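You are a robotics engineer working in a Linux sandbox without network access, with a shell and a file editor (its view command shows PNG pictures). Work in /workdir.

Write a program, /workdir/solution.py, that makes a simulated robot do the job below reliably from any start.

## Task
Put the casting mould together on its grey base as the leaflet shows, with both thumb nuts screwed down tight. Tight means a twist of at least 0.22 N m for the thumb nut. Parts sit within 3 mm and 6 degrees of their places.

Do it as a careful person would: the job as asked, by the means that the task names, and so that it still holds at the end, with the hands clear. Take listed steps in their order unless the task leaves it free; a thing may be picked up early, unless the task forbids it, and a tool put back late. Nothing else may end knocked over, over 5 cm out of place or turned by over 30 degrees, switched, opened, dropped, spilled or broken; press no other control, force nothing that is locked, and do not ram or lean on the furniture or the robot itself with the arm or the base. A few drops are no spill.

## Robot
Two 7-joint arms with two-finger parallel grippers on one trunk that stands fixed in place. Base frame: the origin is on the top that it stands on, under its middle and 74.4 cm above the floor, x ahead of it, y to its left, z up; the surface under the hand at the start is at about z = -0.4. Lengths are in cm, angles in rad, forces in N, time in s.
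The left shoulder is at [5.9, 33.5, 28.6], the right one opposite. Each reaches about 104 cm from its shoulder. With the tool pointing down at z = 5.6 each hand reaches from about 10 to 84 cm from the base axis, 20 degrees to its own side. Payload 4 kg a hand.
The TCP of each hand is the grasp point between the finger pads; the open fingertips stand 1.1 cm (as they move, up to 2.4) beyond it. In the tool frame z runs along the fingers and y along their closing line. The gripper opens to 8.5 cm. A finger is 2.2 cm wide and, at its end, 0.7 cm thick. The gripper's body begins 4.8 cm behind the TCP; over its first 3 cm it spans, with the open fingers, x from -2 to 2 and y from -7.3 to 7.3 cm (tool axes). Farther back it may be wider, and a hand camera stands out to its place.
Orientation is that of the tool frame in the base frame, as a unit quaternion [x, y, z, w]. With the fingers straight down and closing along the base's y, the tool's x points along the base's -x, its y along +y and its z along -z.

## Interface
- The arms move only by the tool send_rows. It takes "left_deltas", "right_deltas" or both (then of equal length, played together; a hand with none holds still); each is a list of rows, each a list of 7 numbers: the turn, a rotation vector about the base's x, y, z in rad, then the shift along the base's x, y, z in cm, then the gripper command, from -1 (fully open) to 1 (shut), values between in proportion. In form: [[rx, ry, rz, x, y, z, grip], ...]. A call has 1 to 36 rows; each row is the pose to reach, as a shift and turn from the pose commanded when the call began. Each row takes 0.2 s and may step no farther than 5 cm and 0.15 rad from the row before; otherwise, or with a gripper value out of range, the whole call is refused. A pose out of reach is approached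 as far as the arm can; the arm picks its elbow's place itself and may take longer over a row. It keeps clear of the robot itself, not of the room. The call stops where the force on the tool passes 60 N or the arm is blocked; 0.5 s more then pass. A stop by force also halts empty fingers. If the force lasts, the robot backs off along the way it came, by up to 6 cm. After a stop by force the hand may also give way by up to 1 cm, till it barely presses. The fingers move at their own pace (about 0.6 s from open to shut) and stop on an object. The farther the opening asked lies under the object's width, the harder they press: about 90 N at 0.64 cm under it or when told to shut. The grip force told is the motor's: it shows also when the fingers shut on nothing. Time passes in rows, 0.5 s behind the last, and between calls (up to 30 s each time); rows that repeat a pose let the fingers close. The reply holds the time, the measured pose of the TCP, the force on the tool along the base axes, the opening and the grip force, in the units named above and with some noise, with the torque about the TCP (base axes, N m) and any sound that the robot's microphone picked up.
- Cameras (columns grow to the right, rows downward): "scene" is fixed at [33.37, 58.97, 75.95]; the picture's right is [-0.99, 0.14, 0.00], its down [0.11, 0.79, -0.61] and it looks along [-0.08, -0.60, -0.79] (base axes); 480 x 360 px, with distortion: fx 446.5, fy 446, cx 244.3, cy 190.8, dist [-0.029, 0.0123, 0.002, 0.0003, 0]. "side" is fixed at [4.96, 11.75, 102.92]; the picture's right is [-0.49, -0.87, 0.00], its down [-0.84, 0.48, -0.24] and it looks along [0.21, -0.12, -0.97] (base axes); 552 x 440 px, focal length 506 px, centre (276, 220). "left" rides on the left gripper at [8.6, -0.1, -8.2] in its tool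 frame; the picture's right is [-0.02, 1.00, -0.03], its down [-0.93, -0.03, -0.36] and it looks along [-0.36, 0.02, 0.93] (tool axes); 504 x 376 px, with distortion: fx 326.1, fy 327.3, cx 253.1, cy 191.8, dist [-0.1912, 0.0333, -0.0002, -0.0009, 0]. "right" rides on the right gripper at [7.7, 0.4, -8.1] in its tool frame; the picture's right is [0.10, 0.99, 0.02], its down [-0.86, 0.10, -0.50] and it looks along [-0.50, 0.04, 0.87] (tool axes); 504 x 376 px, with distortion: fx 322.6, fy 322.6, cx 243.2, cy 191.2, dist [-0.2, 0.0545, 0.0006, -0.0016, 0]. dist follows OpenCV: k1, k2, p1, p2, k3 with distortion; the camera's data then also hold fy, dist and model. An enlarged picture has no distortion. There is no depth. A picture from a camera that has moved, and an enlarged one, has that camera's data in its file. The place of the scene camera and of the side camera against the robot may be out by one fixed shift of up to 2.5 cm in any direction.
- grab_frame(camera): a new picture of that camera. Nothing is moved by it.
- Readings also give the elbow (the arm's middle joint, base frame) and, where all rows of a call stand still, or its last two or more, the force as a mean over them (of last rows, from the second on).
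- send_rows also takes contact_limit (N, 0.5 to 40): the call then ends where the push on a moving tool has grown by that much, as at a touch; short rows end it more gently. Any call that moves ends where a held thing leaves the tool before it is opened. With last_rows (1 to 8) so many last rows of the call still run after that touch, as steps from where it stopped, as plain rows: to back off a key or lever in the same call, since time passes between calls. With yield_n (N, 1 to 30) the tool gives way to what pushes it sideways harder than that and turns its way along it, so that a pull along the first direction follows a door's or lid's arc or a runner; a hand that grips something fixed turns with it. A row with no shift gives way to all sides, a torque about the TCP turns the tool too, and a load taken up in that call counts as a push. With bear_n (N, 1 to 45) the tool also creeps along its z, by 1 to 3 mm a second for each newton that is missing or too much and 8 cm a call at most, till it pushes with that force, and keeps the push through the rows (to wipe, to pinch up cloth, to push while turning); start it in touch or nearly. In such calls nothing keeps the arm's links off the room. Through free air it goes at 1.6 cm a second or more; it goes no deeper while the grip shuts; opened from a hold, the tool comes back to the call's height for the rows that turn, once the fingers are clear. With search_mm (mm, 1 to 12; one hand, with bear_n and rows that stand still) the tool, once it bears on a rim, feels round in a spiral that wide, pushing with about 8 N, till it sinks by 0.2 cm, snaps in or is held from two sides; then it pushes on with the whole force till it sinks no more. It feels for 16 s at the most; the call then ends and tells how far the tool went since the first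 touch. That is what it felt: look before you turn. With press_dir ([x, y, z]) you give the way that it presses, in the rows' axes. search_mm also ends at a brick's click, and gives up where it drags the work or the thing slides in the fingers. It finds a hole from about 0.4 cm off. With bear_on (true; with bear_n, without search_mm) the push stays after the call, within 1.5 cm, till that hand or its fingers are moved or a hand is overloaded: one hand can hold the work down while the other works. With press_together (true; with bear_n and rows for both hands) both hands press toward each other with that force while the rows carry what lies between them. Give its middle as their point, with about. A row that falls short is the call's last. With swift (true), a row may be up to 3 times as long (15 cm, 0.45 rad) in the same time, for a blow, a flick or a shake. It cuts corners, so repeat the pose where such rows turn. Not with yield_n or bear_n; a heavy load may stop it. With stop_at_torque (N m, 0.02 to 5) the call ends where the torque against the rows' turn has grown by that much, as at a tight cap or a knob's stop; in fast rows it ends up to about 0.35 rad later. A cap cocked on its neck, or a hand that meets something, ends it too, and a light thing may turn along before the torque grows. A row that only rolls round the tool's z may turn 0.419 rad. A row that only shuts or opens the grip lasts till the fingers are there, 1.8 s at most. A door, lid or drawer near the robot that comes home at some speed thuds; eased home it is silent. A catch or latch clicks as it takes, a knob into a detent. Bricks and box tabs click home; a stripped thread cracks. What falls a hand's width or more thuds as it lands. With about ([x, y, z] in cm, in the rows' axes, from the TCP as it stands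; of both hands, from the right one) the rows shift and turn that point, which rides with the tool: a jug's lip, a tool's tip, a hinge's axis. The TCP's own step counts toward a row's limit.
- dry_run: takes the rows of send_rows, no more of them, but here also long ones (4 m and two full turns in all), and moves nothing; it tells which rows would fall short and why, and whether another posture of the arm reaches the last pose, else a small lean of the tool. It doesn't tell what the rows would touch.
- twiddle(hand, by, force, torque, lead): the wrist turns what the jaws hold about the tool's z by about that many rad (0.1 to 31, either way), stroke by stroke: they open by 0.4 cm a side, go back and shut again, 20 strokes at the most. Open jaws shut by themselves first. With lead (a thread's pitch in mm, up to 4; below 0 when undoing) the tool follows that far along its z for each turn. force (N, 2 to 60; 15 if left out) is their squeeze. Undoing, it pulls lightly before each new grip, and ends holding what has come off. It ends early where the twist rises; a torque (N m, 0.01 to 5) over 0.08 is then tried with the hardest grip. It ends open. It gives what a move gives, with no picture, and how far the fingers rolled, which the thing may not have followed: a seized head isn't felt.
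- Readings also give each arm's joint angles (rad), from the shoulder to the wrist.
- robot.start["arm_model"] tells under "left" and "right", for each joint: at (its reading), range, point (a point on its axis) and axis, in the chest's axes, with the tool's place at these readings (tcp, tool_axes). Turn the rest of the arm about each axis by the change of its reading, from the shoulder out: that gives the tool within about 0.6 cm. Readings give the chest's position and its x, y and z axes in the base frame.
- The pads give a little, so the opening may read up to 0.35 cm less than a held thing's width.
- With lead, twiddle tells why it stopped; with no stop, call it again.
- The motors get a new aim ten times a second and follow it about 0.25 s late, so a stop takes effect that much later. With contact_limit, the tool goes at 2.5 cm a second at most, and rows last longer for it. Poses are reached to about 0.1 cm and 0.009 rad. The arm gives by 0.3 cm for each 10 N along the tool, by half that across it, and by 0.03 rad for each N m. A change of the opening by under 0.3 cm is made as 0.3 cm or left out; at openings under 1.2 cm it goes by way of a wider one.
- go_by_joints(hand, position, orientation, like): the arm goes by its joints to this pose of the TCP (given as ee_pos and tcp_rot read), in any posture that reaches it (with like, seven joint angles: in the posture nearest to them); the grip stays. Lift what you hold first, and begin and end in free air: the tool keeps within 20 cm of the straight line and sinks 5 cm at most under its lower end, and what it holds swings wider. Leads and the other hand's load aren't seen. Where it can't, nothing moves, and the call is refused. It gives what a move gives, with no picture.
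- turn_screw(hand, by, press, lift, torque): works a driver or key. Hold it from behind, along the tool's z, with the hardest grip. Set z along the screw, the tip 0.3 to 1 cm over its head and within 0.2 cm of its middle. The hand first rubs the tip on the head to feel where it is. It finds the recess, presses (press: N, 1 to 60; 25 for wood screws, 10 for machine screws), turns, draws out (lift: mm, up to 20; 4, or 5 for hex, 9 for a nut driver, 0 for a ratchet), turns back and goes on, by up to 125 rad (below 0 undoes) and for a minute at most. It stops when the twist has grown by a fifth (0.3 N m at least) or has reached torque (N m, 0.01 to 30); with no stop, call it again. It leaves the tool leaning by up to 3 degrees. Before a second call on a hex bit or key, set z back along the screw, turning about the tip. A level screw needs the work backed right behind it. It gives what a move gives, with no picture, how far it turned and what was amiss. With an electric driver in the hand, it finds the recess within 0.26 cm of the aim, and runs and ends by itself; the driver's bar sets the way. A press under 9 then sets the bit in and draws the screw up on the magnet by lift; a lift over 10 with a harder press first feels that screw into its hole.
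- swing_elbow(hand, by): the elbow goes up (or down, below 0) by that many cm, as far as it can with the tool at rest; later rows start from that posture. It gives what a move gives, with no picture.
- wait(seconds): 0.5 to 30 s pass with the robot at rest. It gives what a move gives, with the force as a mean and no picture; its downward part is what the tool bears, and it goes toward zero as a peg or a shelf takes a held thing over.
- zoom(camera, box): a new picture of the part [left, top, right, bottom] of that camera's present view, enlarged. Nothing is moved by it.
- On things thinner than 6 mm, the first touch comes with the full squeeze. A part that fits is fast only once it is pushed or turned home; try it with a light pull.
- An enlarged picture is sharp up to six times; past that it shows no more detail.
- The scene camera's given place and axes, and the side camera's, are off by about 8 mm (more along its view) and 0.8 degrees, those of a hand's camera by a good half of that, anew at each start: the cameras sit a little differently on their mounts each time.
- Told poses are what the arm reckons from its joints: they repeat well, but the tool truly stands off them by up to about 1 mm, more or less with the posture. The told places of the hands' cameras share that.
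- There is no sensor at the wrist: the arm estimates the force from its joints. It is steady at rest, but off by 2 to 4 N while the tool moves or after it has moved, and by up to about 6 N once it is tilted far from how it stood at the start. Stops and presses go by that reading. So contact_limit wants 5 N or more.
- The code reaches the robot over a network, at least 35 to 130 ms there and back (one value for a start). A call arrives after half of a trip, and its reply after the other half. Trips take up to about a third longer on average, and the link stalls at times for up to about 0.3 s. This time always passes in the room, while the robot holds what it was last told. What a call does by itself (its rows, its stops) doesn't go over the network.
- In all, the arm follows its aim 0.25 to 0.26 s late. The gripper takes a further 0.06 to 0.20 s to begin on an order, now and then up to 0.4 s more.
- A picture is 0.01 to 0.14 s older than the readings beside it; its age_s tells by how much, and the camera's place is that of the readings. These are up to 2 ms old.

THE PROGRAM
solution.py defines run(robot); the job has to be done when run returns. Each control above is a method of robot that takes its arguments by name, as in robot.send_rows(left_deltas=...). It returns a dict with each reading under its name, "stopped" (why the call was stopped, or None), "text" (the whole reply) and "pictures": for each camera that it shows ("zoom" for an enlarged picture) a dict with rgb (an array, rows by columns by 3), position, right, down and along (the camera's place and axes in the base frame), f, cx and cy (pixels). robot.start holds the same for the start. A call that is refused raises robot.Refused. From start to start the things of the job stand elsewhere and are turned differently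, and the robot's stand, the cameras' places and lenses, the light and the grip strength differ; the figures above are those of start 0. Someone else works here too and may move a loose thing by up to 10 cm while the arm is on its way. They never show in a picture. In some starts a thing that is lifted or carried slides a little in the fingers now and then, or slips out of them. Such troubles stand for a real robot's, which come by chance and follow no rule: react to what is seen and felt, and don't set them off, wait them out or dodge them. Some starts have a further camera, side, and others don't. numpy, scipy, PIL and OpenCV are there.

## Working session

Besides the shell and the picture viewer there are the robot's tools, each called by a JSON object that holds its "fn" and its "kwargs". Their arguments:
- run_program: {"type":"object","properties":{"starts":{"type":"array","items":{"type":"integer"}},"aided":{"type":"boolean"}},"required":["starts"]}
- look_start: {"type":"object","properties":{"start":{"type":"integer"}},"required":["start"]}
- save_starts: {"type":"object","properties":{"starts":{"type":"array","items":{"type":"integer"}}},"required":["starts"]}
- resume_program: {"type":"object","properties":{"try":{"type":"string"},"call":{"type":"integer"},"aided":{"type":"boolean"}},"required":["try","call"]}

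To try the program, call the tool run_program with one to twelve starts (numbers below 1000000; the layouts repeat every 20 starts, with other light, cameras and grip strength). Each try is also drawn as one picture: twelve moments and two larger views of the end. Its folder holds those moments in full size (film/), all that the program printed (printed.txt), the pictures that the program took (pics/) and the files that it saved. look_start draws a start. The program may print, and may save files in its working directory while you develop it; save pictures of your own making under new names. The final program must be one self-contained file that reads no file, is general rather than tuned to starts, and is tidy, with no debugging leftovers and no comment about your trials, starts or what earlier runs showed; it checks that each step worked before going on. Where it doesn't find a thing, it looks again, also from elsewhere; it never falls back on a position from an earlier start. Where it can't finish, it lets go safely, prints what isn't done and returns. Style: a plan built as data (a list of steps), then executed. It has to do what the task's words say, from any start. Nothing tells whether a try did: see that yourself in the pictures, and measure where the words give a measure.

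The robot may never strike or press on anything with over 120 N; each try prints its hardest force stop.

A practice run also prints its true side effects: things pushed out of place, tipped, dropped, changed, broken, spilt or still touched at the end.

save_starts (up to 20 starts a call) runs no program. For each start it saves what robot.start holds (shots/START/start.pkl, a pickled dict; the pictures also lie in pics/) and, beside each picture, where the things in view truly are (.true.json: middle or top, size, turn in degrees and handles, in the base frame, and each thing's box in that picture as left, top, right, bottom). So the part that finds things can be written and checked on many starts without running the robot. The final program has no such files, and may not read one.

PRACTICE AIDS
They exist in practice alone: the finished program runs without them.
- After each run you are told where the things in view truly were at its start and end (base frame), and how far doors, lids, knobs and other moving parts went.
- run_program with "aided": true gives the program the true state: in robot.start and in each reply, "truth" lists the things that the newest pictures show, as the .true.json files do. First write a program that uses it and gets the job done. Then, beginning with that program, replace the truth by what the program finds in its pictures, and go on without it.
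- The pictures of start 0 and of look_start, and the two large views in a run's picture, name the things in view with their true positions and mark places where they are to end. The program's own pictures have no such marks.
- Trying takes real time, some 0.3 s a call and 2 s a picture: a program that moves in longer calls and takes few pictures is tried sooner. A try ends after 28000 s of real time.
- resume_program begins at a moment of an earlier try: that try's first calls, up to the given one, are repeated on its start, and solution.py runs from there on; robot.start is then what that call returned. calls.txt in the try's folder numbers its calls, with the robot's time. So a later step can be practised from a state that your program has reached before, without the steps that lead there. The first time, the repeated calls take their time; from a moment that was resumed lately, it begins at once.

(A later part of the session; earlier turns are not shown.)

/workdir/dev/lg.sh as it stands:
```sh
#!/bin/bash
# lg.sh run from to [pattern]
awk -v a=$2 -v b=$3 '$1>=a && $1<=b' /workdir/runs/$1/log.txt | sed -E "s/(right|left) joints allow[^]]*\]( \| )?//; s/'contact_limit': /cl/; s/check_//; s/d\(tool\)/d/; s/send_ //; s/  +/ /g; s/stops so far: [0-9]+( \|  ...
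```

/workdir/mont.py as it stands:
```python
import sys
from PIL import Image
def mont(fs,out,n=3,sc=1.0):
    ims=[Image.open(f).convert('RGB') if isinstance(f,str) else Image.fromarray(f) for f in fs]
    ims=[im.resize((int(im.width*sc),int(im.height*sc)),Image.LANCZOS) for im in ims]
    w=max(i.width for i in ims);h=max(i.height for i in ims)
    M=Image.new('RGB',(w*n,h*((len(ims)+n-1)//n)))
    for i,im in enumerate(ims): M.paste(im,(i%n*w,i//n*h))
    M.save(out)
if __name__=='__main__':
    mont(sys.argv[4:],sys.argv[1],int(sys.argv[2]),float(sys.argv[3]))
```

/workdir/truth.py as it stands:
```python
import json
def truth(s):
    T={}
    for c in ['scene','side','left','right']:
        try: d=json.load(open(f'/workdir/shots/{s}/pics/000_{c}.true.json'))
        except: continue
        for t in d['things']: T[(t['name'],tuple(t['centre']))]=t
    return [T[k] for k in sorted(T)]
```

{"fn": "run_program", "kwargs": {"starts": [32,34,35,19,25,27,30,31]}}

```text
start 32: the program ran to its end; ended at 1760 s after 850 calls; force stops 0; side effects: none; picture: runs/037_start32/film.png
truly, at the start (base frame, cm): mould base middle [25.7, 11.7, 4.3], turned -88.0 degrees; round core middle [40.0, 19.4, 0.7], turned -126.0 degrees; corner post middle [35.2, -10.8, 2.8], turned -107.0 degrees; square core middle [7.1, -19.2, 0.7], turned -80.0 degrees; corner post middle [7.8, 4.7, 2.8], turned 118.0 degrees; square core middle [40.4, 37.0, 0.7], turned -70.0 degrees; corner post middle [42.5, -25.7, 2.8], turned 166.0 degrees; round core middle [38.2, -4.9, 0.7], turned 174.0 degrees; corner post middle [29.2, -33.9, 2.8], turned -15.0 degrees; mould wall middle [14.5, 33.8, 3.0], turned 91.0 degrees; mould wall middle [18.1, 33.8, 3.0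], turned 91.0 degrees; mould wall middle [21.8, 33.9, 3.0], turned 91.0 degrees; mould wall middle [25.5, 33.9, 3.0], turned 91.0 degrees; blue divider middle [29.1, 34.0, 3.0], turned 91.0 degrees; yellow divider middle [32.8, 34.0, 3.0], turned 91.0 degrees; pouring collar middle [20.4, -14.3, 0.1], turned -102.0 degrees
truly, at the end (base frame, cm): mould base middle [25.6, 11.8, 4.3], turned -88.0 degrees; round core middle [22.4, 14.8, 3.0], turned -78.0 degrees; corner post middle [32.0, 5.8, 3.8], turned -88.0 degrees; square core middle [28.7, 15.0, 3.0], turned -89.0 degrees; corner post middle [19.2, 17.9, 3.8], turned -178.0 degrees; square core middle [22.6, 8.6, 3.0], turned -178.0 degrees; corner post middle [19.6, 5.4, 3.8], turned -88.0 degrees; round core middle [28.8, 8.7, 3.0], turned -141.0 degrees; corner post middle [31.7, 18.2, 3.8], turned 2.0 degrees; mould wall middle [25.9, 5.6, 4.4], turned 2.0 degrees; mould wall middle [25.4, 18.1, 4.4], turned -178.0 degrees; mould wall middle [31.9, 12.0, 4.4], turned 92.0 degrees; mould wall middle [19.5, 11.7, 4.4], turned 92.0 degrees; blue divider middle [25.7, 11.9, 4.4], turned 92.0 degrees; yellow divider middle [25.7, 11.9, 4.4], turned 2.0 degrees; pouring collar middle [25.6, 11.8, 7.5], turned -89.0 degrees
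slide the walls into the posts: the robot found no way for the right arm
slide the walls into the posts: a mould wall is not where it was
The mould is put together, with both thumb nuts tight.

start 34: the program ran to its end; ended at 817 s after 196 calls; force stops 0; side effects: none; picture: runs/037_start34/film.png
truly, at the start (base frame, cm): mould base middle [26.0, 11.8, 4.4], turned -78.0 degrees; round core middle [40.7, -13.9, 0.9], turned -101.0 degrees; corner post middle [40.4, -37.8, 2.9], turned -142.0 degrees; square core middle [40.9, 43.6, 0.9], turned -140.0 degrees; corner post middle [3.1, 13.1, 2.9], turned -83.0 degrees; square core middle [12.6, 4.5, 0.9], turned 171.0 degrees; corner post middle [12.1, -4.2, 2.9], turned 117.0 degrees; round core middle [36.1, 23.9, 0.9], turned -89.0 degrees; corner post middle [37.2, -33.1, 2.9], turned 87.0 degrees; mould wall middle [15.5, 35.0, 3.1], turned 96.0 degrees; mould wall middle [19.2, 35.4, 3.1], turned 96.0 degrees; mould wall middle [22.8, 35.7, 3.1], turned 96.0 degrees; mould wall middle [26.5, 36.1, 3.1], turned 96.0 degrees; blue divider middle [30.1, 36.5, 3.1], turned 96.0 degrees; yellow divider middle [33.7, 36.9, 3.1], turned 96.0 degrees; pouring collar middle [28.4, -16.8, 0.2], turned -79.0 degrees
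truly, at the end (base frame, cm): mould base middle [26.0, 11.8, 4.4], turned -78.0 degrees; round core middle [40.7, -13.9, 0.9], turned -101.0 degrees; corner post middle [40.4, -37.8, 2.9], turned -142.0 degrees; square core middle [40.9, 43.6, 0.9], turned -140.0 degrees; corner post middle [3.1, 13.1, 2.9], turned -83.0 degrees; square core middle [23.6, 8.2, 3.1], turned -168.0 degrees; corner post middle [12.1, -4.2, 2.9], turned 117.0 degrees; round core middle [36.1, 23.9, 0.9], turned -89.0 degrees; corner post middle [37.2, -33.1, 2.9], turned 87.0 degrees; mould wall middle [15.5, 35.0, 3.1], turned 96.0 degrees; mould wall middle [19.2, 35.4, 3.1], turned 96.0 degrees; mould wall middle [22.8, 35.7, 3.1], turned 96.0 degrees; mould wall middle [26.5, 36.1, 3.1], turned 96.0 degrees; blue divider middle [30.1, 36.5, 3.1], turned 96.0 degrees; yellow divider middle [33.7, 36.9, 3.1], turned 96.0 degrees; pouring collar middle [28.4, -16.8, 0.2], turned -79.0 degrees
set the square cores on their pegs: a square core can't be reached
Not done: set the square cores on their pegs; set the round cores on their pegs; stand the posts in their sockets; slide the walls into the posts; hang the blue divider in the walls; cross it with the yellow divider; lay the collar over the studs; start the thumb nuts on the studs; run both nuts down to the collar; draw both nuts snug; tighten the first nut; tighten the second nut; try that the first nut still holds; see that both nuts are down on the collar; take the hands clear

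start 35: the program ran to its end; ended at 1779 s after 708 calls; force stops 0; side effects: none; picture: runs/037_start35/film.png
truly, at the start (base frame, cm): mould base middle [23.3, 12.0, 3.8], turned -90.0 degrees; round core middle [21.5, -28.0, 0.3], turned -118.0 degrees; corner post middle [1.0, -17.8, 2.4], turned 29.0 degrees; square core middle [36.1, 3.9, 0.3], turned -175.0 degrees; corner post middle [32.2, -18.2, 2.4], turned 92.0 degrees; square core middle [3.7, 15.5, 0.3], turned -11.0 degrees; corner post middle [25.2, -36.6, 2.4], turned 153.0 degrees; round core middle [38.0, -26.6, 0.3], turned 100.0 degrees; corner post middle [11.4, -2.6, 2.4], turned 128.0 degrees; mould wall middle [15.3, 37.5, 2.5], turned 91.0 degrees; mould wall middle [18.9, 37.6, 2.5], turned 91.0 degrees; mould wall middle [22.6, 37.6, 2.5], turned 91.0 degrees; mould wall middle [26.2, 37.7, 2.5], turned 91.0 degrees; blue divider middle [33.5, 37.7, 2.5], turned 91.0 degrees; yellow divider middle [29.9, 37.7, 2.5], turned 91.0 degrees; pouring collar middle [21.8, -12.8, -0.3], turned -94.0 degrees
truly, at the end (base frame, cm): mould base middle [23.2, 12.1, 3.8], turned -90.0 degrees; round core middle [20.1, 15.2, 2.6], turned 84.0 degrees; corner post middle [29.4, 5.8, 3.4], turned 90.0 degrees; square core middle [26.3, 15.2, 2.6], turned 180.0 degrees; corner post middle [17.1, 18.4, 3.4], turned 90.0 degrees; square core middle [20.1, 9.1, 2.6], turned 0.0 degrees; corner post middle [29.5, 18.3, 3.4], turned -90.0 degrees; round core middle [26.3, 9.0, 2.6], turned 123.0 degrees; corner post middle [17.0, 5.9, 3.4], turned 90.0 degrees; mould wall middle [23.2, 5.8, 4.0], turned 0.0 degrees; mould wall middle [23.3, 18.4, 4.0], turned 179.0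 degrees; mould wall middle [29.5, 12.1, 4.0], turned 90.0 degrees; mould wall middle [17.1, 12.3, 4.0], turned 90.0 degrees; blue divider middle [23.3, 12.2, 4.0], turned 89.0 degrees; yellow divider middle [23.3, 12.2, 4.0], turned 179.0 degrees; pouring collar middle [23.2, 12.1, 7.0], turned -91.0 degrees
set the square cores on their pegs: a square core is not where it was
stand the posts in their sockets: a corner post slipped out of the fingers
hang the blue divider in the walls: a blue divider slipped out of the fingers
The mould is put together, with both thumb nuts tight.

start 19: the program ran to its end; ended at 9200 s after 1709 calls; force stops 0; side effects: none; picture: runs/037_start19/film.png
truly, at the start (base frame, cm): mould base middle [23.2, 8.5, 3.9], turned 78.0 degrees; round core middle [42.7, 18.4, 0.5], turned -115.0 degrees; corner post middle [17.5, -31.6, 2.5], turned -54.0 degrees; square core middle [42.7, -1.4, 0.5], turned -118.0 degrees; corner post middle [36.8, -27.7, 2.5], turned 125.0 degrees; square core middle [35.4, 6.8, 0.5], turned -121.0 degrees; corner post middle [35.9, -1.8, 2.5], turned -168.0 degrees; round core middle [47.7, 5.6, 0.5], turned 12.0 degrees; corner post middle [41.3, -34.3, 2.5], turned -29.0 degrees; mould wall middle [27.1, 33.9, 2.7], turned 80.0 degrees; mould wall middle [30.6, 33.3, 2.7], turned 80.0 degrees; mould wall middle [34.2, 32.6, 2.7], turned 80.0 degrees; mould wall middle [37.7, 32.0, 2.7], turned 80.0 degrees; blue divider middle [41.2, 31.4, 2.7], turned 80.0 degrees; yellow divider middle [44.7, 30.8, 2.7], turned 80.0 degrees; pouring collar middle [19.9, -17.5, -0.1], turned -101.0 degrees
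truly, at the end (base frame, cm): mould base middle [26.0, 12.3, 3.9], turned 69.0 degrees; round core middle [27.7, 8.4, 2.7], turned -137.0 degrees; corner post middle [17.5, -31.6, 2.5], turned -54.0 degrees; square core middle [29.9, 14.0, 2.7], turned -111.0 degrees; corner post middle [29.5, 4.5, 3.5], turned 69.0 degrees; square core middle [22.1, 10.5, 2.7], turned -111.0 degrees; corner post middle [33.8, 15.8, 3.5], turned 159.0 degrees; round core middle [24.2, 16.2, 2.7], turned 170.0 degrees; corner post middle [41.3, -34.3, 2.5], turned -29.0 degrees; mould wall middle [27.1, 33.9, 2.7], turned 80.0 degrees; mould wall middle [30.6, 33.3, 2.7], turned 80.0 degrees; mould wall middle [34.2, 32.6, 2.7], turned 80.0 degrees; mould wall middle [37.7, 32.0, 2.7], turned 80.0 degrees; blue divider middle [41.2, 31.4, 2.7], turned 80.0 degrees; yellow divider middle [44.7, 30.8, 2.7], turned 80.0 degrees; pouring collar middle [19.9, -17.5, -0.1], turned -101.0 degrees
look over the table: the right camera saw too little of the base
set the round cores on their pegs: the right arm found no free way
stand the posts in their sockets: the right arm found no free way
stand the posts in their sockets: the robot found no way for the right arm
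stand the posts in their sockets: no corner post was found
Not done: stand the posts in their sockets; slide the walls into the posts; hang the blue divider in the walls; cross it with the yellow divider; lay the collar over the studs; start the thumb nuts on the studs; run both nuts down to the collar; draw both nuts snug; tighten the first nut; tighten the second nut; try that the first nut still holds; see that both nuts are down on the collar; take the hands clear

start 25: the program ran to its end; ended at 1610 s after 734 calls; force stops 0; side effects: none; picture: runs/037_start25/film.png
truly, at the start (base frame, cm): mould base middle [22.6, 14.8, 4.6], turned -92.0 degrees; round core middle [37.0, 17.1, 0.9], turned -112.0 degrees; corner post middle [2.1, 9.3, 3.1], turned -34.0 degrees; square core middle [37.3, -3.0, 0.9], turned -172.0 degrees; corner post middle [34.8, 8.3, 3.1], turned 117.0 degrees; square core middle [4.5, -23.5, 0.9], turned 64.0 degrees; corner post middle [34.7, -22.3, 3.1], turned 92.0 degrees; round core middle [38.3, 4.5, 0.9], turned -77.0 degrees; corner post middle [21.2, -32.4, 3.1], turned 64.0 degrees; mould wall middle [19.7, 39.0, 3.3], turned 85.0 degrees; mould wall middle [23.5, 38.7, 3.3], turned 85.0 degrees; mould wall middle [27.4, 38.4, 3.3], turned 85.0 degrees; mould wall middle [31.2, 38.1, 3.3], turned 85.0 degrees; blue divider middle [38.9, 37.5, 3.3], turned -95.0 degrees; yellow divider middle [35.1, 37.8, 3.3], turned -95.0 degrees; pouring collar middle [19.0, -13.5, 0.3], turned -87.0 degrees
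truly, at the end (base frame, cm): mould base middle [22.6, 15.0, 4.6], turned -94.0 degrees; round core middle [19.5, 18.5, 3.3], turned -94.0 degrees; corner post middle [15.7, 8.9, 4.1], turned -94.0 degrees; square core middle [26.1, 18.1, 3.3], turned 176.0 degrees; corner post middle [28.7, 8.1, 4.2], turned 86.0 degrees; square core middle [19.1, 12.0, 3.3], turned 177.0 degrees; corner post middle [29.5, 21.2, 4.2], turned 176.0 degrees; round core middle [25.7, 11.5, 3.3], turned -81.0 degrees; corner post middle [16.5, 22.0, 4.1], turned -4.0 degrees; mould wall middle [22.2, 8.5, 4.8], turned -4.0 degrees; mould wall middle [29.2, 14.6, 4.8], turned 86.0 degrees; mould wall middle [16.1, 15.4, 4.8], turned 86.0 degrees; mould wall middle [23.0, 21.6, 4.8], turned 176.0 degrees; blue divider middle [22.6, 15.0, 4.8], turned -93.0 degrees; yellow divider middle [22.7, 14.9, 4.8], turned 176.0 degrees; pouring collar middle [22.6, 15.1, 8.0], turned -94.0 degrees
start the thumb nuts on the studs: a thumb nut does not sit in its place
The mould is put together, with both thumb nuts tight.

start 27: the program ran to its end; ended at 138 s after 73 calls; force stops 0; side effects: none; picture: runs/037_start27/film.png
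truly, at the start (base frame, cm): mould base middle [31.2, 5.8, 4.0], turned -85.0 degrees; round core middle [15.7, -1.6, 0.4], turned -159.0 degrees; corner post middle [47.6, -36.7, 2.5], turned 161.0 degrees; square core middle [44.8, -31.1, 0.4], turned 73.0 degrees; corner post middle [47.0, -7.9, 2.5], turned 118.0 degrees; square core middle [43.8, -13.1, 0.4], turned -138.0 degrees; corner post middle [5.1, -24.7, 2.5], turned -25.0 degrees; round core middle [45.8, 13.7, 0.4], turned 134.0 degrees; corner post middle [46.2, -20.1, 2.5], turned 178.0 degrees; mould wall middle [21.0, 30.2, 2.7], turned 95.0 degrees; mould wall middle [24.7, 30.5, 2.7], turned 95.0 degrees; mould wall middle [28.4, 30.8, 2.7], turned 95.0 degrees; mould wall middle [32.2, 31.1, 2.7], turned 95.0 degrees; blue divider middle [35.9, 31.4, 2.7], turned 95.0 degrees; yellow divider middle [39.6, 31.7, 2.7], turned 95.0 degrees; pouring collar middle [30.4, -20.1, -0.2], turned -88.0 degrees
truly, at the end (base frame, cm): mould base middle [31.2, 5.8, 4.0], turned -85.0 degrees; round core middle [15.7, -1.6, 0.4], turned -159.0 degrees; corner post middle [47.6, -36.7, 2.5], turned 161.0 degrees; square core middle [44.8, -31.1, 0.4], turned 73.0 degrees; corner post middle [47.0, -7.9, 2.5], turned 118.0 degrees; square core middle [43.8, -13.1, 0.4], turned -138.0 degrees; corner post middle [5.1, -24.7, 2.5], turned -25.0 degrees; round core middle [45.8, 13.7, 0.4], turned 134.0 degrees; corner post middle [46.2, -20.1, 2.5], turned 178.0 degrees; mould wall middle [21.0, 30.2, 2.7], turned 95.0 degrees; mould wall middle [24.7, 30.5, 2.7], turned 95.0 degrees; mould wall middle [28.4, 30.8, 2.7], turned 95.0 degrees; mould wall middle [32.2, 31.1, 2.7], turned 95.0 degrees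; blue divider middle [35.9, 31.4, 2.7], turned 95.0 degrees; yellow divider middle [39.6, 31.7, 2.7], turned 95.0 degrees; pouring collar middle [30.4, -20.1, -0.2], turned -88.0 degrees
look over the table: the right arm found no free way
Not done: look over the table; set the square cores on their pegs; set the round cores on their pegs; stand the posts in their sockets; slide the walls into the posts; hang the blue divider in the walls; cross it with the yellow divider; lay the collar over the studs; start the thumb nuts on the studs; run both nuts down to the collar; draw both nuts snug; tighten the first nut; tighten the second nut; try that the first nut still holds; see that both nuts are down on the collar; take the hands clear

start 30: the program ran to its end; ended at 2267 s after 862 calls; force stops 0; side effects: none; picture: runs/037_start30/film.png
truly, at the start (base frame, cm): mould base middle [15.2, 19.2, 4.2], turned 6.0 degrees; round core middle [13.8, -8.7, 0.9], turned -97.0 degrees; corner post middle [39.0, -21.3, 2.8], turned -178.0 degrees; square core middle [38.0, 16.8, 0.9], turned 104.0 degrees; corner post middle [41.2, 1.1, 2.8], turned 174.0 degrees; square core middle [32.4, -27.1, 0.9], turned -96.0 degrees; corner post middle [14.6, -34.2, 2.8], turned 34.0 degrees; round core middle [33.3, 27.3, 0.9], turned -122.0 degrees; corner post middle [35.7, -35.6, 2.8], turned -162.0 degrees; mould wall middle [18.3, 37.1, 3.0], turned 100.0 degrees; mould wall middle [21.7, 37.7, 3.0], turned 100.0 degrees; mould wall middle [25.2, 38.3, 3.0], turned 100.0 degrees; mould wall middle [28.6, 38.9, 3.0], turned 100.0 degrees; blue divider middle [35.4, 40.0, 3.0], turned -80.0 degrees; yellow divider middle [32.0, 39.4, 3.0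], turned -80.0 degrees; pouring collar middle [28.6, -10.4, 0.3], turned -89.0 degrees
truly, at the end (base frame, cm): mould base middle [15.2, 19.2, 4.2], turned 7.0 degrees; round core middle [17.8, 22.5, 3.0], turned 173.0 degrees; corner post middle [20.3, 25.8, 3.8], turned -83.0 degrees; square core middle [18.5, 16.7, 3.0], turned 97.0 degrees; corner post middle [21.7, 14.1, 3.8], turned -174.0 degrees; square core middle [11.9, 21.9, 3.0], turned -84.0 degrees; corner post middle [8.6, 24.4, 3.8], turned -173.0 degrees; round core middle [12.6, 16.0, 3.0], turned -115.0 degrees; corner post middle [10.0, 12.7, 3.8], turned -84.0 degrees; mould wall middle [9.3, 18.6, 4.4], turned 97.0 degrees; mould wall middle [14.5, 25.2, 4.4], turned -173.0 degrees; mould wall middle [21.0, 19.9, 4.4], turned 97.0 degrees; mould wall middle [15.9, 13.4, 4.4], turned -173.0 degrees; blue divider middle [15.2, 19.3, 4.4], turned 7.0 degrees; yellow divider middle [15.2, 19.3, 4.4], turned -83.0 degrees; pouring collar middle [15.2, 19.3, 7.3], turned -174.0 degrees
stand the posts in their sockets: a corner post slipped out of the fingers
The mould is put together, with both thumb nuts tight.

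start 31: the program ran to its end; ended at 1828 s after 897 calls; force stops 0; side effects: none; picture: runs/037_start31/film.png
truly, at the start (base frame, cm): mould base middle [30.1, 11.1, 3.7], turned 90.0 degrees; round core middle [17.0, 9.0, 0.5], turned -174.0 degrees; corner post middle [34.8, -11.9, 2.4], turned 81.0 degrees; square core middle [45.2, -2.1, 0.5], turned -131.0 degrees; corner post middle [25.2, -35.0, 2.4], turned -133.0 degrees; square core middle [9.1, 25.1, 0.5], turned 100.0 degrees; corner post middle [36.8, -26.3, 2.4], turned -92.0 degrees; round core middle [43.0, 15.2, 0.5], turned -149.0 degrees; corner post middle [43.2, -29.0, 2.4], turned -14.0 degrees; mould wall middle [18.2, 37.2, 2.5], turned 89.0 degrees; mould wall middle [21.6, 37.2, 2.5], turned 89.0 degrees; mould wall middle [24.9, 37.1, 2.5], turned 89.0 degrees; mould wall middle [28.3, 37.1, 2.5], turned 89.0 degrees; blue divider middle [31.6, 37.0, 2.5], turned 89.0 degrees; yellow divider middle [35.0, 37.0, 2.5], turned 90.0 degrees; pouring collar middle [21.4, -18.8, -0.1], turned 4.0 degrees
truly, at the end (base frame, cm): mould base middle [30.1, 11.1, 3.7], turned 90.0 degrees; round core middle [27.2, 13.9, 2.6], turned 163.0 degrees; corner post middle [35.8, 5.5, 3.3], turned 90.0 degrees; square core middle [32.9, 13.9, 2.6], turned -90.0 degrees; corner post middle [24.4, 16.8, 3.3], turned -90.0 degrees; square core middle [27.3, 8.3, 2.6], turned 0.0 degrees; corner post middle [24.4, 5.5, 3.3], turned -90.0 degrees; round core middle [33.0, 8.3, 2.6], turned -153.0 degrees; corner post middle [35.7, 16.8, 3.3], turned 0.0 degrees; mould wall middle [30.1, 5.5, 3.8], turned 0.0 degrees; mould wall middle [35.8, 11.2, 3.8], turned 90.0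 degrees; mould wall middle [24.5, 11.2, 3.8], turned 90.0 degrees; mould wall middle [30.1, 16.9, 3.8], turned 180.0 degrees; blue divider middle [30.2, 11.2, 3.8], turned 90.0 degrees; yellow divider middle [30.2, 11.1, 3.8], turned 0.0 degrees; pouring collar middle [30.1, 11.1, 6.6], turned -90.0 degrees
The mould is put together, with both thumb nuts tight.
```

```bash
cd /workdir; dev/lg.sh 037_start27 0 80 "go_by|FURN|SETB|REFUS|Refus|SPOT|CALIB" 190 | uniq | head -50
```

```text
0 0 FURNISH -36.00,45.00 3.00,15.00
1 5 R go_by -> 29.73,-19.54,30.54 F -0,-0,-1 w 8.53 g 0 q -0.41,-0.27,-0.56,2.07,-0.34,1.14,1.11 dq 0.06 
5 5 SETBACK the right arm found no free way
6 13 L go_by -> 22.33,58.15,41.88 F -0,1,-2 w 8.53 g 0 q -0.94,-0.10,0.05,1.60,0.00,1.55,2.48 dq 0.06 
7 16 R go_by -> 33.55,-21.18,41.80 F 0,-0,-1 w 8.53 g 0 q 0.38,-0.10,-0.02,1.60,-0.01,1.54,1.12 dq 0.02 
8 19 R go_by -> 29.70,-19.53,30.58 F 1,-1,-1 w 8.53 g 0 q -0.40,-0.27,-0.56,2.07,-0.34,1.14,1.11 dq 0.06 
12 19 SETBACK the right arm found no free way
13 27 R go_by -> 33.57,-21.19,41.84 F 0,-0,-1 w 8.53 g 0 q 0.36,-0.10,-0.03,1.60,-0.01,1.55,1.12 dq 0.04 
14 30 R go_by -> 29.73,-19.52,30.56 F 0,1,-2 w 8.53 g 0 q -0.41,-0.27,-0.57,2.07,-0.33,1.14,1.11 dq 0.05 
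18 30 SETBACK the right arm found no free way
19 38 R go_by -> 33.61,-21.19,41.80 F 0,-0,-2 w 8.53 g 0 q 0.36,-0.10,-0.03,1.60,-0.01,1.55,1.11 dq 0.04 
20 41 R go_by -> 29.72,-19.54,30.53 F 2,-1,-1 w 8.53 g 0 q -0.41,-0.27,-0.57,2.07,-0.33,1.15,1.11 dq 0.05 
24 41 SETBACK the right arm found no free way
25 50 R go_by -> 33.59,-21.19,41.85 F 0,0,-2 w 8.53 g 0 q 0.38,-0.10,-0.02,1.60,-0.00,1.55,1.11 dq 0.02 
26 52 R go_by -> 29.74,-19.50,30.60 F 1,-0,-1 w 8.53 g 0 q -0.41,-0.27,-0.57,2.07,-0.33,1.15,1.10 dq 0.05 
30 52 SETBACK the right arm found no free way
31 60 R go_by -> 33.60,-21.21,41.82 F 0,0,-2 w 8.53 g 0 q 0.35,-0.10,-0.04,1.60,-0.01,1.55,1.11 dq 0.05 
32 63 R go_by -> 29.68,-19.52,30.55 F 2,-0,-1 w 8.53 g 0 q -0.41,-0.27,-0.57,2.07,-0.33,1.14,1.11 dq 0.05 
36 63 SETBACK the right arm found no free way
37 71 R go_by -> 33.60,-21.20,41.84 F 0,0,0 w 8.53 g 0 q 0.37,-0.10,-0.02,1.60,-0.01,1.55,1.11 dq 0.03 
38 74 R go_by -> 29.69,-19.51,30.57 F 2,0,-1 w 8.53 g 0 q -0.41,-0.27,-0.56,2.07,-0.34,1.14,1.11 dq 0.05 
42 74 SETBACK the right arm found no free way
43 81 R go_by -> 33.64,-21.21,41.87 F -0,1,-2 w 8.53 g 0 q 0.38,-0.10,-0.01,1.59,-0.01,1.55,1.11 dq 0.02 
44 84 R go_by -> 29.69,-19.50,30.52 F 0,-0,0 w 8.53 g 0 q -0.41,-0.27,-0.57,2.07,-0.33,1.14,1.11 dq 0.06 
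48 84 SETBACK the right arm found no free way
49 93 R go_by -> 33.54,-21.21,41.84 F 0,-0,-1 w 8.53 g 0 q 0.37,-0.10,-0.02,1.60,-0.01,1.55,1.11 dq 0.03 
50 96 R go_by -> 29.71,-19.52,30.59 F 1,-0,-1 w 8.53 g 0 q -0.41,-0.27,-0.57,2.07,-0.33,1.14,1.11 dq 0.05 
54 96 SETBACK the right arm found no free way
55 105 R go_by -> 33.60,-21.20,41.84 F 1,0,-2 w 8.53 g 0 q 0.37,-0.10,-0.03,1.60,-0.00,1.55,1.11 dq 0.03 
56 108 R go_by -> 29.73,-19.53,30.53 F 1,-1,-1 w 8.53 g 0 q -0.41,-0.27,-0.57,2.07,-0.34,1.14,1.11 dq 0.05 
60 108 SETBACK the right arm found no free way
61 116 R go_by -> 33.61,-21.17,41.89 F -1,1,-1 w 8.53 g 0 q 0.37,-0.10,-0.02,1.60,-0.01,1.55,1.11 dq 0.03 
62 119 R go_by -> 29.71,-19.55,30.58 F 2,-1,-0 w 8.53 g 0 q -0.41,-0.27,-0.57,2.07,-0.34,1.15,1.11 dq 0.05 
66 119 SETBACK the right arm found no free way
67 127 R go_by -> 33.57,-21.16,41.85 F 0,-1,-1 w 8.53 g 0 q 0.38,-0.10,-0.02,1.60,0.00,1.55,1.11 dq 0.02 
68 130 R go_by -> 29.71,-19.54,30.58 F 0,0,-0 w 8.53 g 0 q -0.41,-0.27,-0.57,2.07,-0.33,1.15,1.11 dq 0.05 
72 130 SETBACK the right arm found no free way
73 138 R go_by -> 33.57,-21.15,41.87 F 1,-0,0 w 8.53 g 0 q 0.39,-0.10,-0.00,1.60,-0.00,1.55,1.11 dq 0.01 
```

View /workdir/runs/037_start27/film.png

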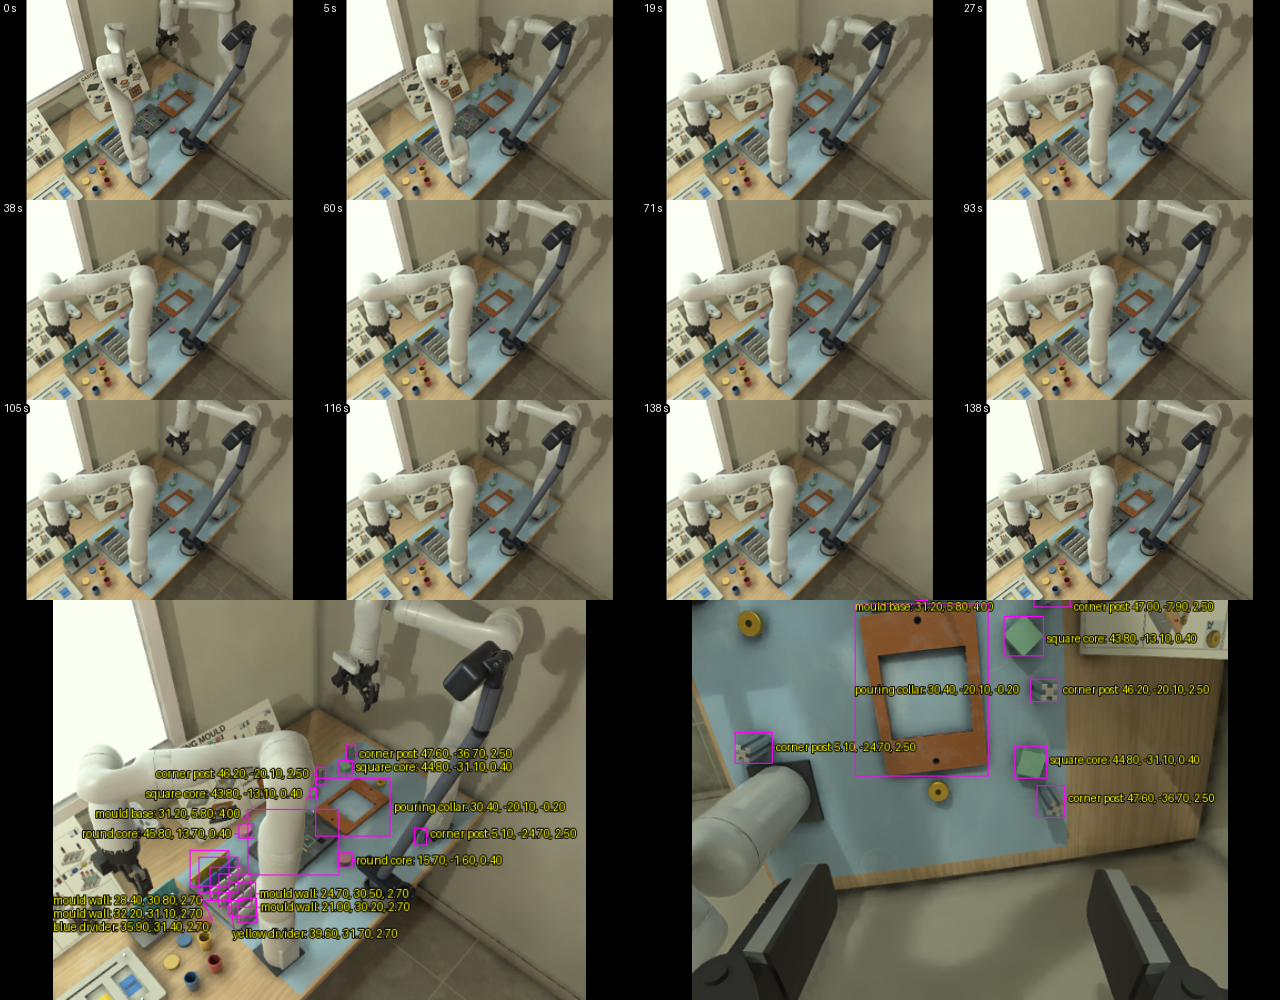

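```bash
cd /workdir && cat dev/mock.py; cat dev/env.py | head -60
```

```text
"""Smoke test: runs the built solution.py on a kinematic stand-in with stubbed vision."""
import os,sys,pickle,time,shutil
os.environ['OMP_NUM_THREADS']=os.environ['OPENBLAS_NUM_THREADS']='1'
sys.path.insert(0,'/workdir'); from truth import truth
import numpy as np
from scipy.spatial.transform import Rotation as Ro
def main(s):
    d=f'/tmp/mock{s}'; shutil.rmtree(d,ignore_errors=True); os.makedirs(d); os.chdir(d)
    G={'__name__':'sol'}; sys.modules['sol']=type(sys)('sol'); exec(compile(open('/workdir/solution.py').read(),'solution.py','exec'),G); g=type('g',(),G)
    class Robot:
        class Refused(Exception): pass
        def __init__(o):
            o.start=pickle.load(open(f'/workdir/shots/{s}/start.pkl','rb')); o.r={k:v for k,v in o.start.items() if k.startswith(('left','right'))}; o.t=0
            o.H={h:G['Hand'](o,h,o.r) for h in G['HANDS']}
        def put(o,h,P,like):
            q,c=o.H[h].chain.postures(P); i=np.abs(q-like).max(1).argmin()
            o.r.update({h+'_ee_pos':P[:3,3].copy(),h+'_tcp_rot':Ro.from_matrix(P[:3,:3]).as_quat(),h+'_joint angles':like if np.abs(q[i]-like).max()<.03 else q[i]})
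        def rep(o,stopped=None,text=''): return dict(o.r,stopped=stopped,text=text,t=o.t)
        def go_by_joints(o,hand,position,orientation,like):
            o.t+=max(2,np.abs(o.H[hand].joints-like).max()/.6); o.put(hand,G['shift'](position)@G['turn'](Ro.from_quat(orientation).as_rotvec()),np.array(like)); return o.rep()
        def send_rows(o,left_deltas=None,right_deltas=None,**k):
            h='left' if left_deltas else 'right'; R=np.array(left_deltas or right_deltas); D=np.diff(np.r_[np.zeros((1,7)),R],axis=0); o.t+=.6+.2*len(R)
            assert len(R)<=36 and np.linalg.norm(D[:,3:6],axis=1).max()<=5 and np.linalg.norm(D[:,:3],axis=1).max()<=.42,R
            P=G['moved'](o.H[h].pose,np.r_[R[-1,3:6],R[-1,:3]]); w=(1-R[-1,6])/2*8.5; old=o.r[h+'_width']; stop=None
            hand=[x for x in W[0].hands if x.name==h][0]
            if 'contact_limit' in k and (hand.load or old<.1 and len(R)<13) and R[-1,5]<0: P[2,3]+=.3; stop='touch'
            if not hand.load or w>old: o.r[h+'_width']=max(w,WID[0]) if w<old and old<8 else w
            o.put(h,P,o.H[h].joints); return o.rep(stop)
        def zoom(o,camera,box):
            C=o.H[camera].pose@o.H[camera].told_mount
            return dict(pictures=dict(zoom=dict(rgb=np.zeros((376,504,3),np.uint8),position=C[:3,3],right=C[:3,0],down=C[:3,1],along=C[:3,2],f=330,cx=252,cy=188)),text='',stopped=None)
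        def twiddle(o,hand,by,torque,**k):
            o.r[hand+'_width']=4.1; o.t+=by*4
            for n in W[0].scene.all_of(G['NUT']):
                if n.seat is not None and G['distance'](n.pose,o.H[hand].pose)<4: n.pose=G['raised'](n.pose,-min(by*.019,W[0].scene.gap_under(n)))
            return dict(o.rep('the twist at the wrist rose to the torque asked for' if torque>.1 else None),**{'fingers rolled':by})
        def wait(o,**k): return o.rep()
    W=[];WID=[0]
    def survey(e):
        sc=e.scene; T=truth(s); b=[t for t in T if t['name']=='mould base'][0]; sh,tu,Z=G['shift'],G['turn'],G['Z']
        k=sc.scale=b['size'][0]/18.52; sc.table=b['foot_top_z'][0]
        sc.base=G['Part'](None,G['Shape'](*G['base_model'](),k),sh(*b['centre'][:2],sc.table+1.8*k)@tu(np.radians(b['yaw'])*Z))
        sc.shapes={K:G['Shape'](*K.model(),k) for K in G['KINDS']}
        f=f'/workdir/dev/layouts/{s%20}.pkl'; L=pickle.load(open(f,'rb')) if os.path.exists(f) else None
        T=T+[dict(name='thumb nut',centre=c,yaw=0) for c in (L['nuts'] if L else [(10,10),(30,-38)])]
        for K in G['KINDS']:
            for t in T:
                if t['name']==K.name:
                    P=sh(*t['centre'][:2],sc.table+sc.shapes[K].half[2]+K.plate*G['RACK_FLOOR']*k)@tu(np.radians(t['yaw'])*Z); sc.parts.append(G['Part'](K,sc.shapes[K],P))
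        PL=[p.pose for p in sc.parts if p.kind.plate]; sc.rack=G['Part'](None,G['Shape'](*G['rack_model'](),k),sh(*np.mean(PL,0)[:2,3],sc.table)@tu(G['yaw_of'](PL[0])*Z))
        if L: sc.furnish(*L['mat'])
        else: sc.furnish(sh(max(p.pose[0,3] for p in sc.parts if p.pose[1,3]>-5)+3,0,sc.table),(min(-41,min(p.pose[1,3] for p in sc.parts)-3),max(p.pose[1,3] for p in sc.parts if p.kind.plate)+6),(3,15))
        if os.environ.get('TWEAK'): exec(os.environ['TWEAK'],G,dict(sc=sc))
    G['Eyes'].survey=survey
    wi=G['Worker'].__init__
    def wi2(o,*a): wi(o,*a); W.append(o)
    G['Worker'].__init__=wi2
    pk=G['Worker'].take
    def pk2(o,gr,*a): WID[0]=gr.width; return pk(o,gr,*a)
    G['Worker'].take=pk2
    hd=G['Worker'].stroke
    def hd2(o,gr,tw):
        WID[0]=gr.width; gr.hand.robot.r[gr.hand.name+'_ft_torque']=[0,0,.3+.02*len(tw)]; r=hd(o,gr,tw); WID[0]=0; return r
    G['Worker'].stroke=hd2
    if os.environ.get('NUTS'):
        def survey2(e):
            survey(e); sc=e.scene
            for p in sc.parts: p.seat=sc.open_seats(p.kind)[0]; p.pose=sc.base.pose@p.seat
        G['Eyes'].survey=survey2
    G['roughly']=lambda shape,pose,*a,**k:pose
    G['closely']=lambda shape,pose,*a,**k:G['Fit'](pose,.9,.9)
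    G['_overlay']=lambda *a:None; G['Eyes'].way_up=lambda *a:0
    t=time.time(); r=Robot(); G['run'](r)
    L=open('log.txt').read().split('\n') if os.path.exists('log.txt') else []
    print(s,'robot %.0fs cpu %.0fs'%(r.t,time.time()-t),'seated',len(W[0].scene.built())-1,' '.join((lambda w:w[2][0]+'NONE' if 'none' in w else w[2][0].strip('G')+w[w.index('cost')-1][0]+w[w.index('tilt')+1].replace('-0','0')+':'+w[w.index('cost')+1][:3])(l.split()) for l in L if 'GRASP' in l or 'SALV' in l or 'BRACE' in l or 'MEET' in l),flush=True)
for s in sys.argv[1:]: main(int(s))
import os
os.environ['OMP_NUM_THREADS']=os.environ['OPENBLAS_NUM_THREADS']='1'
import sys,glob,pickle,time; sys.path.insert(0,'/workdir')
for _f in sorted(glob.glob('/workdir/src/*.py')): exec(compile(open(_f).read(),_f,'exec'))
from truth import truth
from mont import mont
np.set_printoptions(suppress=True,linewidth=160,precision=3)
def overlay(shape,pose,p,others=(),im=None):
    t=Trace(shape,pose,p,others,pose)
    if im is None: im=cv2.resize(p.rgb.clip(0,255).astype(np.uint8),None,fx=2,fy=2,interpolation=cv2.INTER_CUBIC)
    for u,w in zip(t.pixels,t.weights): cv2.circle(im,tuple(((u*2+.5)*16).astype(int)),24,(255,0,0) if w==1 else (255,255,0),-1,cv2.LINE_AA,4)
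    return im
def wire(im,p,b,col=(255,0,0),k=2):
    o=rectangle(b.half[0],b.half[1],b.corner); o=np.r_[o,o[:1]]
    L=[apply(b.pose,np.c_[o,np.full(len(o),z)]) for z in (-b.half[2],b.half[2])]
    segs=[(l[i],l[i+1]) for l in L for i in range(len(o)-1)]+[(L[0][i],L[1][i]) for i in range(0,len(o),1 if not b.corner else 3)]
    for a,c in segs:
        P=np.linspace(a,c,12); P=P[((P-p.eye)@p.pose[:3,2])>2]
        if len(P)>1: cv2.polylines(im,[np.clip(p.project(P)*k+.5*(k-1),-9999,9999).astype(np.int32)],False,col,1,cv2.LINE_AA)
    return im
def load7(s):
    CAL=pickle.load(open('/workdir/dev/cal2.pkl','rb'))
    D=pickle.load(open(f'/workdir/runs/007_start{s}/data.pkl','rb')); B,k,C,W=CAL[s]
    class R: start=pickle.load(open(f'/workdir/shots/{s}/start.pkl','rb'))
    H={h:Hand(R,h,R.start) for h in HANDS}
    def mk(d,h):
        H[h].correction,H[h].balance=C[h],90/W[h]; p=Picture(d,H[h]); H[h].correct(p); p.fingers=[b.at(H[h].tool_in(p)) for b in finger_boxes(8.5)]; return p
    return B,k,H,[[mk(d,h) for d in L] for h,tag,L in D if tag=='survey'],R.start
from PIL import Image
def pic_of(run,f):
    p=Picture.__new__(Picture); p.raw=np.array(Image.open(sorted(glob.glob(f'/workdir/runs/{run}/pics/*_zoom.png'),key=lambda n:int(n.split('/')[-1].split('_')[0]))[f['z']]).convert('RGB')); p.rgb=(p.raw*f['balance']).astype(np.float32)
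    p.pose,p.told,p.focal,p.centre,p.lens,p.size=f['cam'],f['told'],f['focal'],f['centre'],np.zeros(5),np.array(p.raw.shape[1::-1]); p.fingers=[Box(*b) for b in f['fingers']]; return p
import json
def zoom_files(run): return sorted(glob.glob(f'/workdir/runs/{run}/pics/*_zoom.png'),key=lambda n:int(n.split('/')[-1].split('_')[0]))
def worker_of(run,S):
    class R: start=pickle.load(open(f'/workdir/runs/{run}/start.pkl','rb'))
    w=Worker(R); sc=w.scene; sc.table,sc.scale=S['table'],S['scale']; sc.furnish(*S['mat'])
    if 'slots' in S: a,b=max(itertools.combinations(S['slots'],2),key=lambda p:distance(*p)); x,y=difference(a,b)[:2]; S['rack']=shift(a[0,3]+x/2,a[1,3]+y/2,sc.table)@turn(np.arctan2(-x,y)*Z)
    sc.rack=Part(None,Shape(*rack_model(),sc.scale),S['rack'])
    sc.base=Part(None,Shape(*base_model(),sc.scale),S['base'],None,S['lost']); sc.shapes={kind:Shape(*kind.model(),sc.scale) for kind in KINDS}; K={k.name:k for k in KINDS}
    sc.parts=[Part(K[n],sc.shapes[K[n]],*rest) for n,*rest in S['parts']]
    for h,d in zip(w.hands,S['hands']):
        h.__dict__.update(d); h.load=sc.parts[d['load']-1] if d['load'] else None; h.readings.update(S['readings']); h.aim=h.pose
    return w
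def snaps(run): return sorted(int(f.split('_')[-1][:-4]) for f in glob.glob(f'/workdir/runs/{run}/snap_*.pkl'))
def pk(run,name): return pickle.load(open(f'/workdir/runs/{run}/{name}.pkl','rb'))
def zoom_pic(run,z,hand):
    f=zoom_files(run)[z]; d=json.load(open(f[:-3]+'json')); d['rgb']=np.array(Image.open(f).convert('RGB'))
    p=Picture(d,hand); hand.correct(p); p.fingers=[b.at(hand.tool_in(p)) for b in finger_boxes(8.5)]; return p
def stray_truth(D):
    name=D['state']['parts'][D['part']][0]; known=[p[1][:3,3] for p in D['state']['parts'] if p[0]==name and not p[3]]
    return [t for t in D.get('truth') or [] if t['name']==name and all(np.linalg.norm(k-t['centre'])>0.8 for k in known)]
def lead_cases(runs='021_*'):
    for f in sorted(glob.glob(f'/workdir/runs/{runs}/leads_*.pkl'),key=lambda f:(f.split('/')[-2],int(f.split('_')[-1][:-4]))):
        yield f.split('/')[-2],int(f.split('_')[-1][:-4]),pickle.load(open(f,'rb'))
```

```bash
cd /workdir && dev/lg.sh 037_start19 0 420 "FURN|SETB|SPOT|CALIB|GRASP|MOULD|CONFIRM" 200 | uniq | head -60; echo; dev/lg.sh 037_start34 0 120 "FURN|SETB|SPOT sq|CALIB|GRASP|MOULD|CONFIRM|SHOVE|SALV" 200 | head -24
```

```text
0 0 FURNISH -36.00,45.00 3.00,15.00
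27 20 FURNISH -0.32,45.68 3.00,9.68
27 20 SETBACK the right camera saw too little of the base
37 40 FURNISH -13.26,45.48 3.00,8.74
37 40 SETBACK the right camera saw too little of the base
47 58 FURNISH -7.65,45.77 3.50,9.35
47 58 SETBACK the right camera saw too little of the base
57 74 FURNISH -14.90,45.68 3.00,9.10
57 74 SETBACK the right camera saw too little of the base
67 91 FURNISH -5.96,45.63 3.00,9.04
67 91 SETBACK the right camera saw too little of the base
77 106 FURNISH -18.48,45.57 3.00,8.52
80 132 SETBACK the right camera saw too little of the base
91 150 FURNISH -6.81,45.78 3.50,9.19
91 150 SETBACK the right camera saw too little of the base
101 166 FURNISH -21.99,45.67 3.00,9.01
127 232 FURNISH -21.70,46.17 3.00,9.30
129 236 FURNISH -21.70,46.17 3.00,9.30 -0.20,1.20
129 236 SPOT pouring collar [] k 1.2356 table -0.58 cpu 1.3
129 236 SPOT mould wall ['37.7,32.0,2.7', '30.6,33.2,2.7', '34.2,32.6,2.7'] k 1.2356 table -0.58 cpu 3.0
129 236 SPOT blue divider ['41.2,31.3,2.7'] k 1.2356 table -0.58 cpu 2.1
129 236 SPOT yellow divider [] k 1.2356 table -0.58 cpu 2.2
129 236 SPOT round core ['47.6,5.5,0.6', '42.7,18.3,0.6'] k 1.2356 table -0.58 cpu 0.4
129 236 SPOT square core ['35.3,6.7,0.5', '42.6,-1.5,0.5'] k 1.2356 table -0.58 cpu 1.6
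129 236 SPOT thumb nut [] k 1.2356 table -0.58 cpu 0.3
129 236 SPOT corner post [] k 1.2356 table -0.58 cpu 1.0
134 252 SPOT pouring collar [] k 1.2356 table -0.58 cpu 0.5
134 252 SPOT mould wall ['37.7,32.0,2.7', '30.6,33.2,2.7', '34.2,32.6,2.7'] k 1.2356 table -0.58 cpu 1.0
134 252 SPOT yellow divider [] k 1.2356 table -0.58 cpu 0.7
134 252 SPOT thumb nut [] k 1.2356 table -0.58 cpu 0.1
134 252 SPOT corner post [] k 1.2356 table -0.58 cpu 0.4
139 258 SPOT pouring collar [] k 1.2356 table -0.58 cpu 0.6
139 258 SPOT mould wall ['37.7,32.0,2.7', '30.6,33.2,2.7', '34.2,32.6,2.7', '27.0,33.9,2.6'] k 1.2356 table -0.58 cpu 1.7
139 258 SPOT yellow divider ['44.7,30.7,2.6'] k 1.2356 table -0.58 cpu 0.7
139 258 SPOT thumb nut [] k 1.2356 table -0.58 cpu 0.1
139 258 SPOT corner post [] k 1.2356 table -0.58 cpu 0.5
139 258 GRASP square core left cost 1.24 (0.00) tilt 0 w 3.6 from 42.6,-1.5,0.5 cpu 0.2
162 301 GRASP square core left cost 2.69 (0.88) tilt 0 w 3.6 from 35.3,6.7,0.5 cpu 0.5
187 343 GRASP round core left cost 0.74 (0.00) tilt 0 w 4.0 from 42.7,18.3,0.6 cpu 1.1
212 384 GRASP round core left cost 2.35 (0.48) tilt 15 w 4.0 from 47.6,5.5,0.6 cpu 2.8
223 404 SETBACK the right arm found no free way
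260 545 CONFIRM 35.86,-1.63,2.51 up 0.00,0.00,1.00 cpu 23.2

0 0 FURNISH -36.00,45.00 3.00,15.00
26 19 FURNISH -47.50,40.13 1.00,11.50
52 82 FURNISH -47.27,38.54 1.00,11.73
54 86 FURNISH -47.27,38.54 1.00,11.73 -1.60,4.80
54 86 SPOT square core ['12.7,4.5,0.9', '41.0,43.6,0.9'] k 1.2616 table -0.25 cpu 4.0
54 86 GRASP square core right cost 1.65 (0.85) tilt 0 w 3.7 from 12.7,4.5,0.9 cpu 0.7
79 154 GRASP square core none cpu 0.5
79 154 GRASP square core none cpu 0.4
79 154 SALVAGE square core none cpu 0.7
79 154 SHOVE none cpu 4.2
79 154 SETBACK a square core can't be reached
93 206 CONFIRM 41.05,43.58,0.88 up 0.00,-0.00,1.00 cpu 16.9
93 206 GRASP square core none cpu 0.4
93 206 GRASP square core none cpu 0.4
93 206 SALVAGE square core none cpu 0.7
93 206 SHOVE none cpu 6.0
93 206 SETBACK a square core can't be reached
104 263 CONFIRM 41.10,43.60,0.88 up 0.00,-0.00,1.00 cpu 16.8
104 263 GRASP square core none cpu 0.4
104 263 GRASP square core none cpu 0.4
104 263 SALVAGE square core none cpu 0.7
104 263 SHOVE none cpu 6.1
104 263 SETBACK a square core can't be reached
114 319 CONFIRM 41.05,43.61,0.88 up -0.00,-0.00,1.00 cpu 17.2
```

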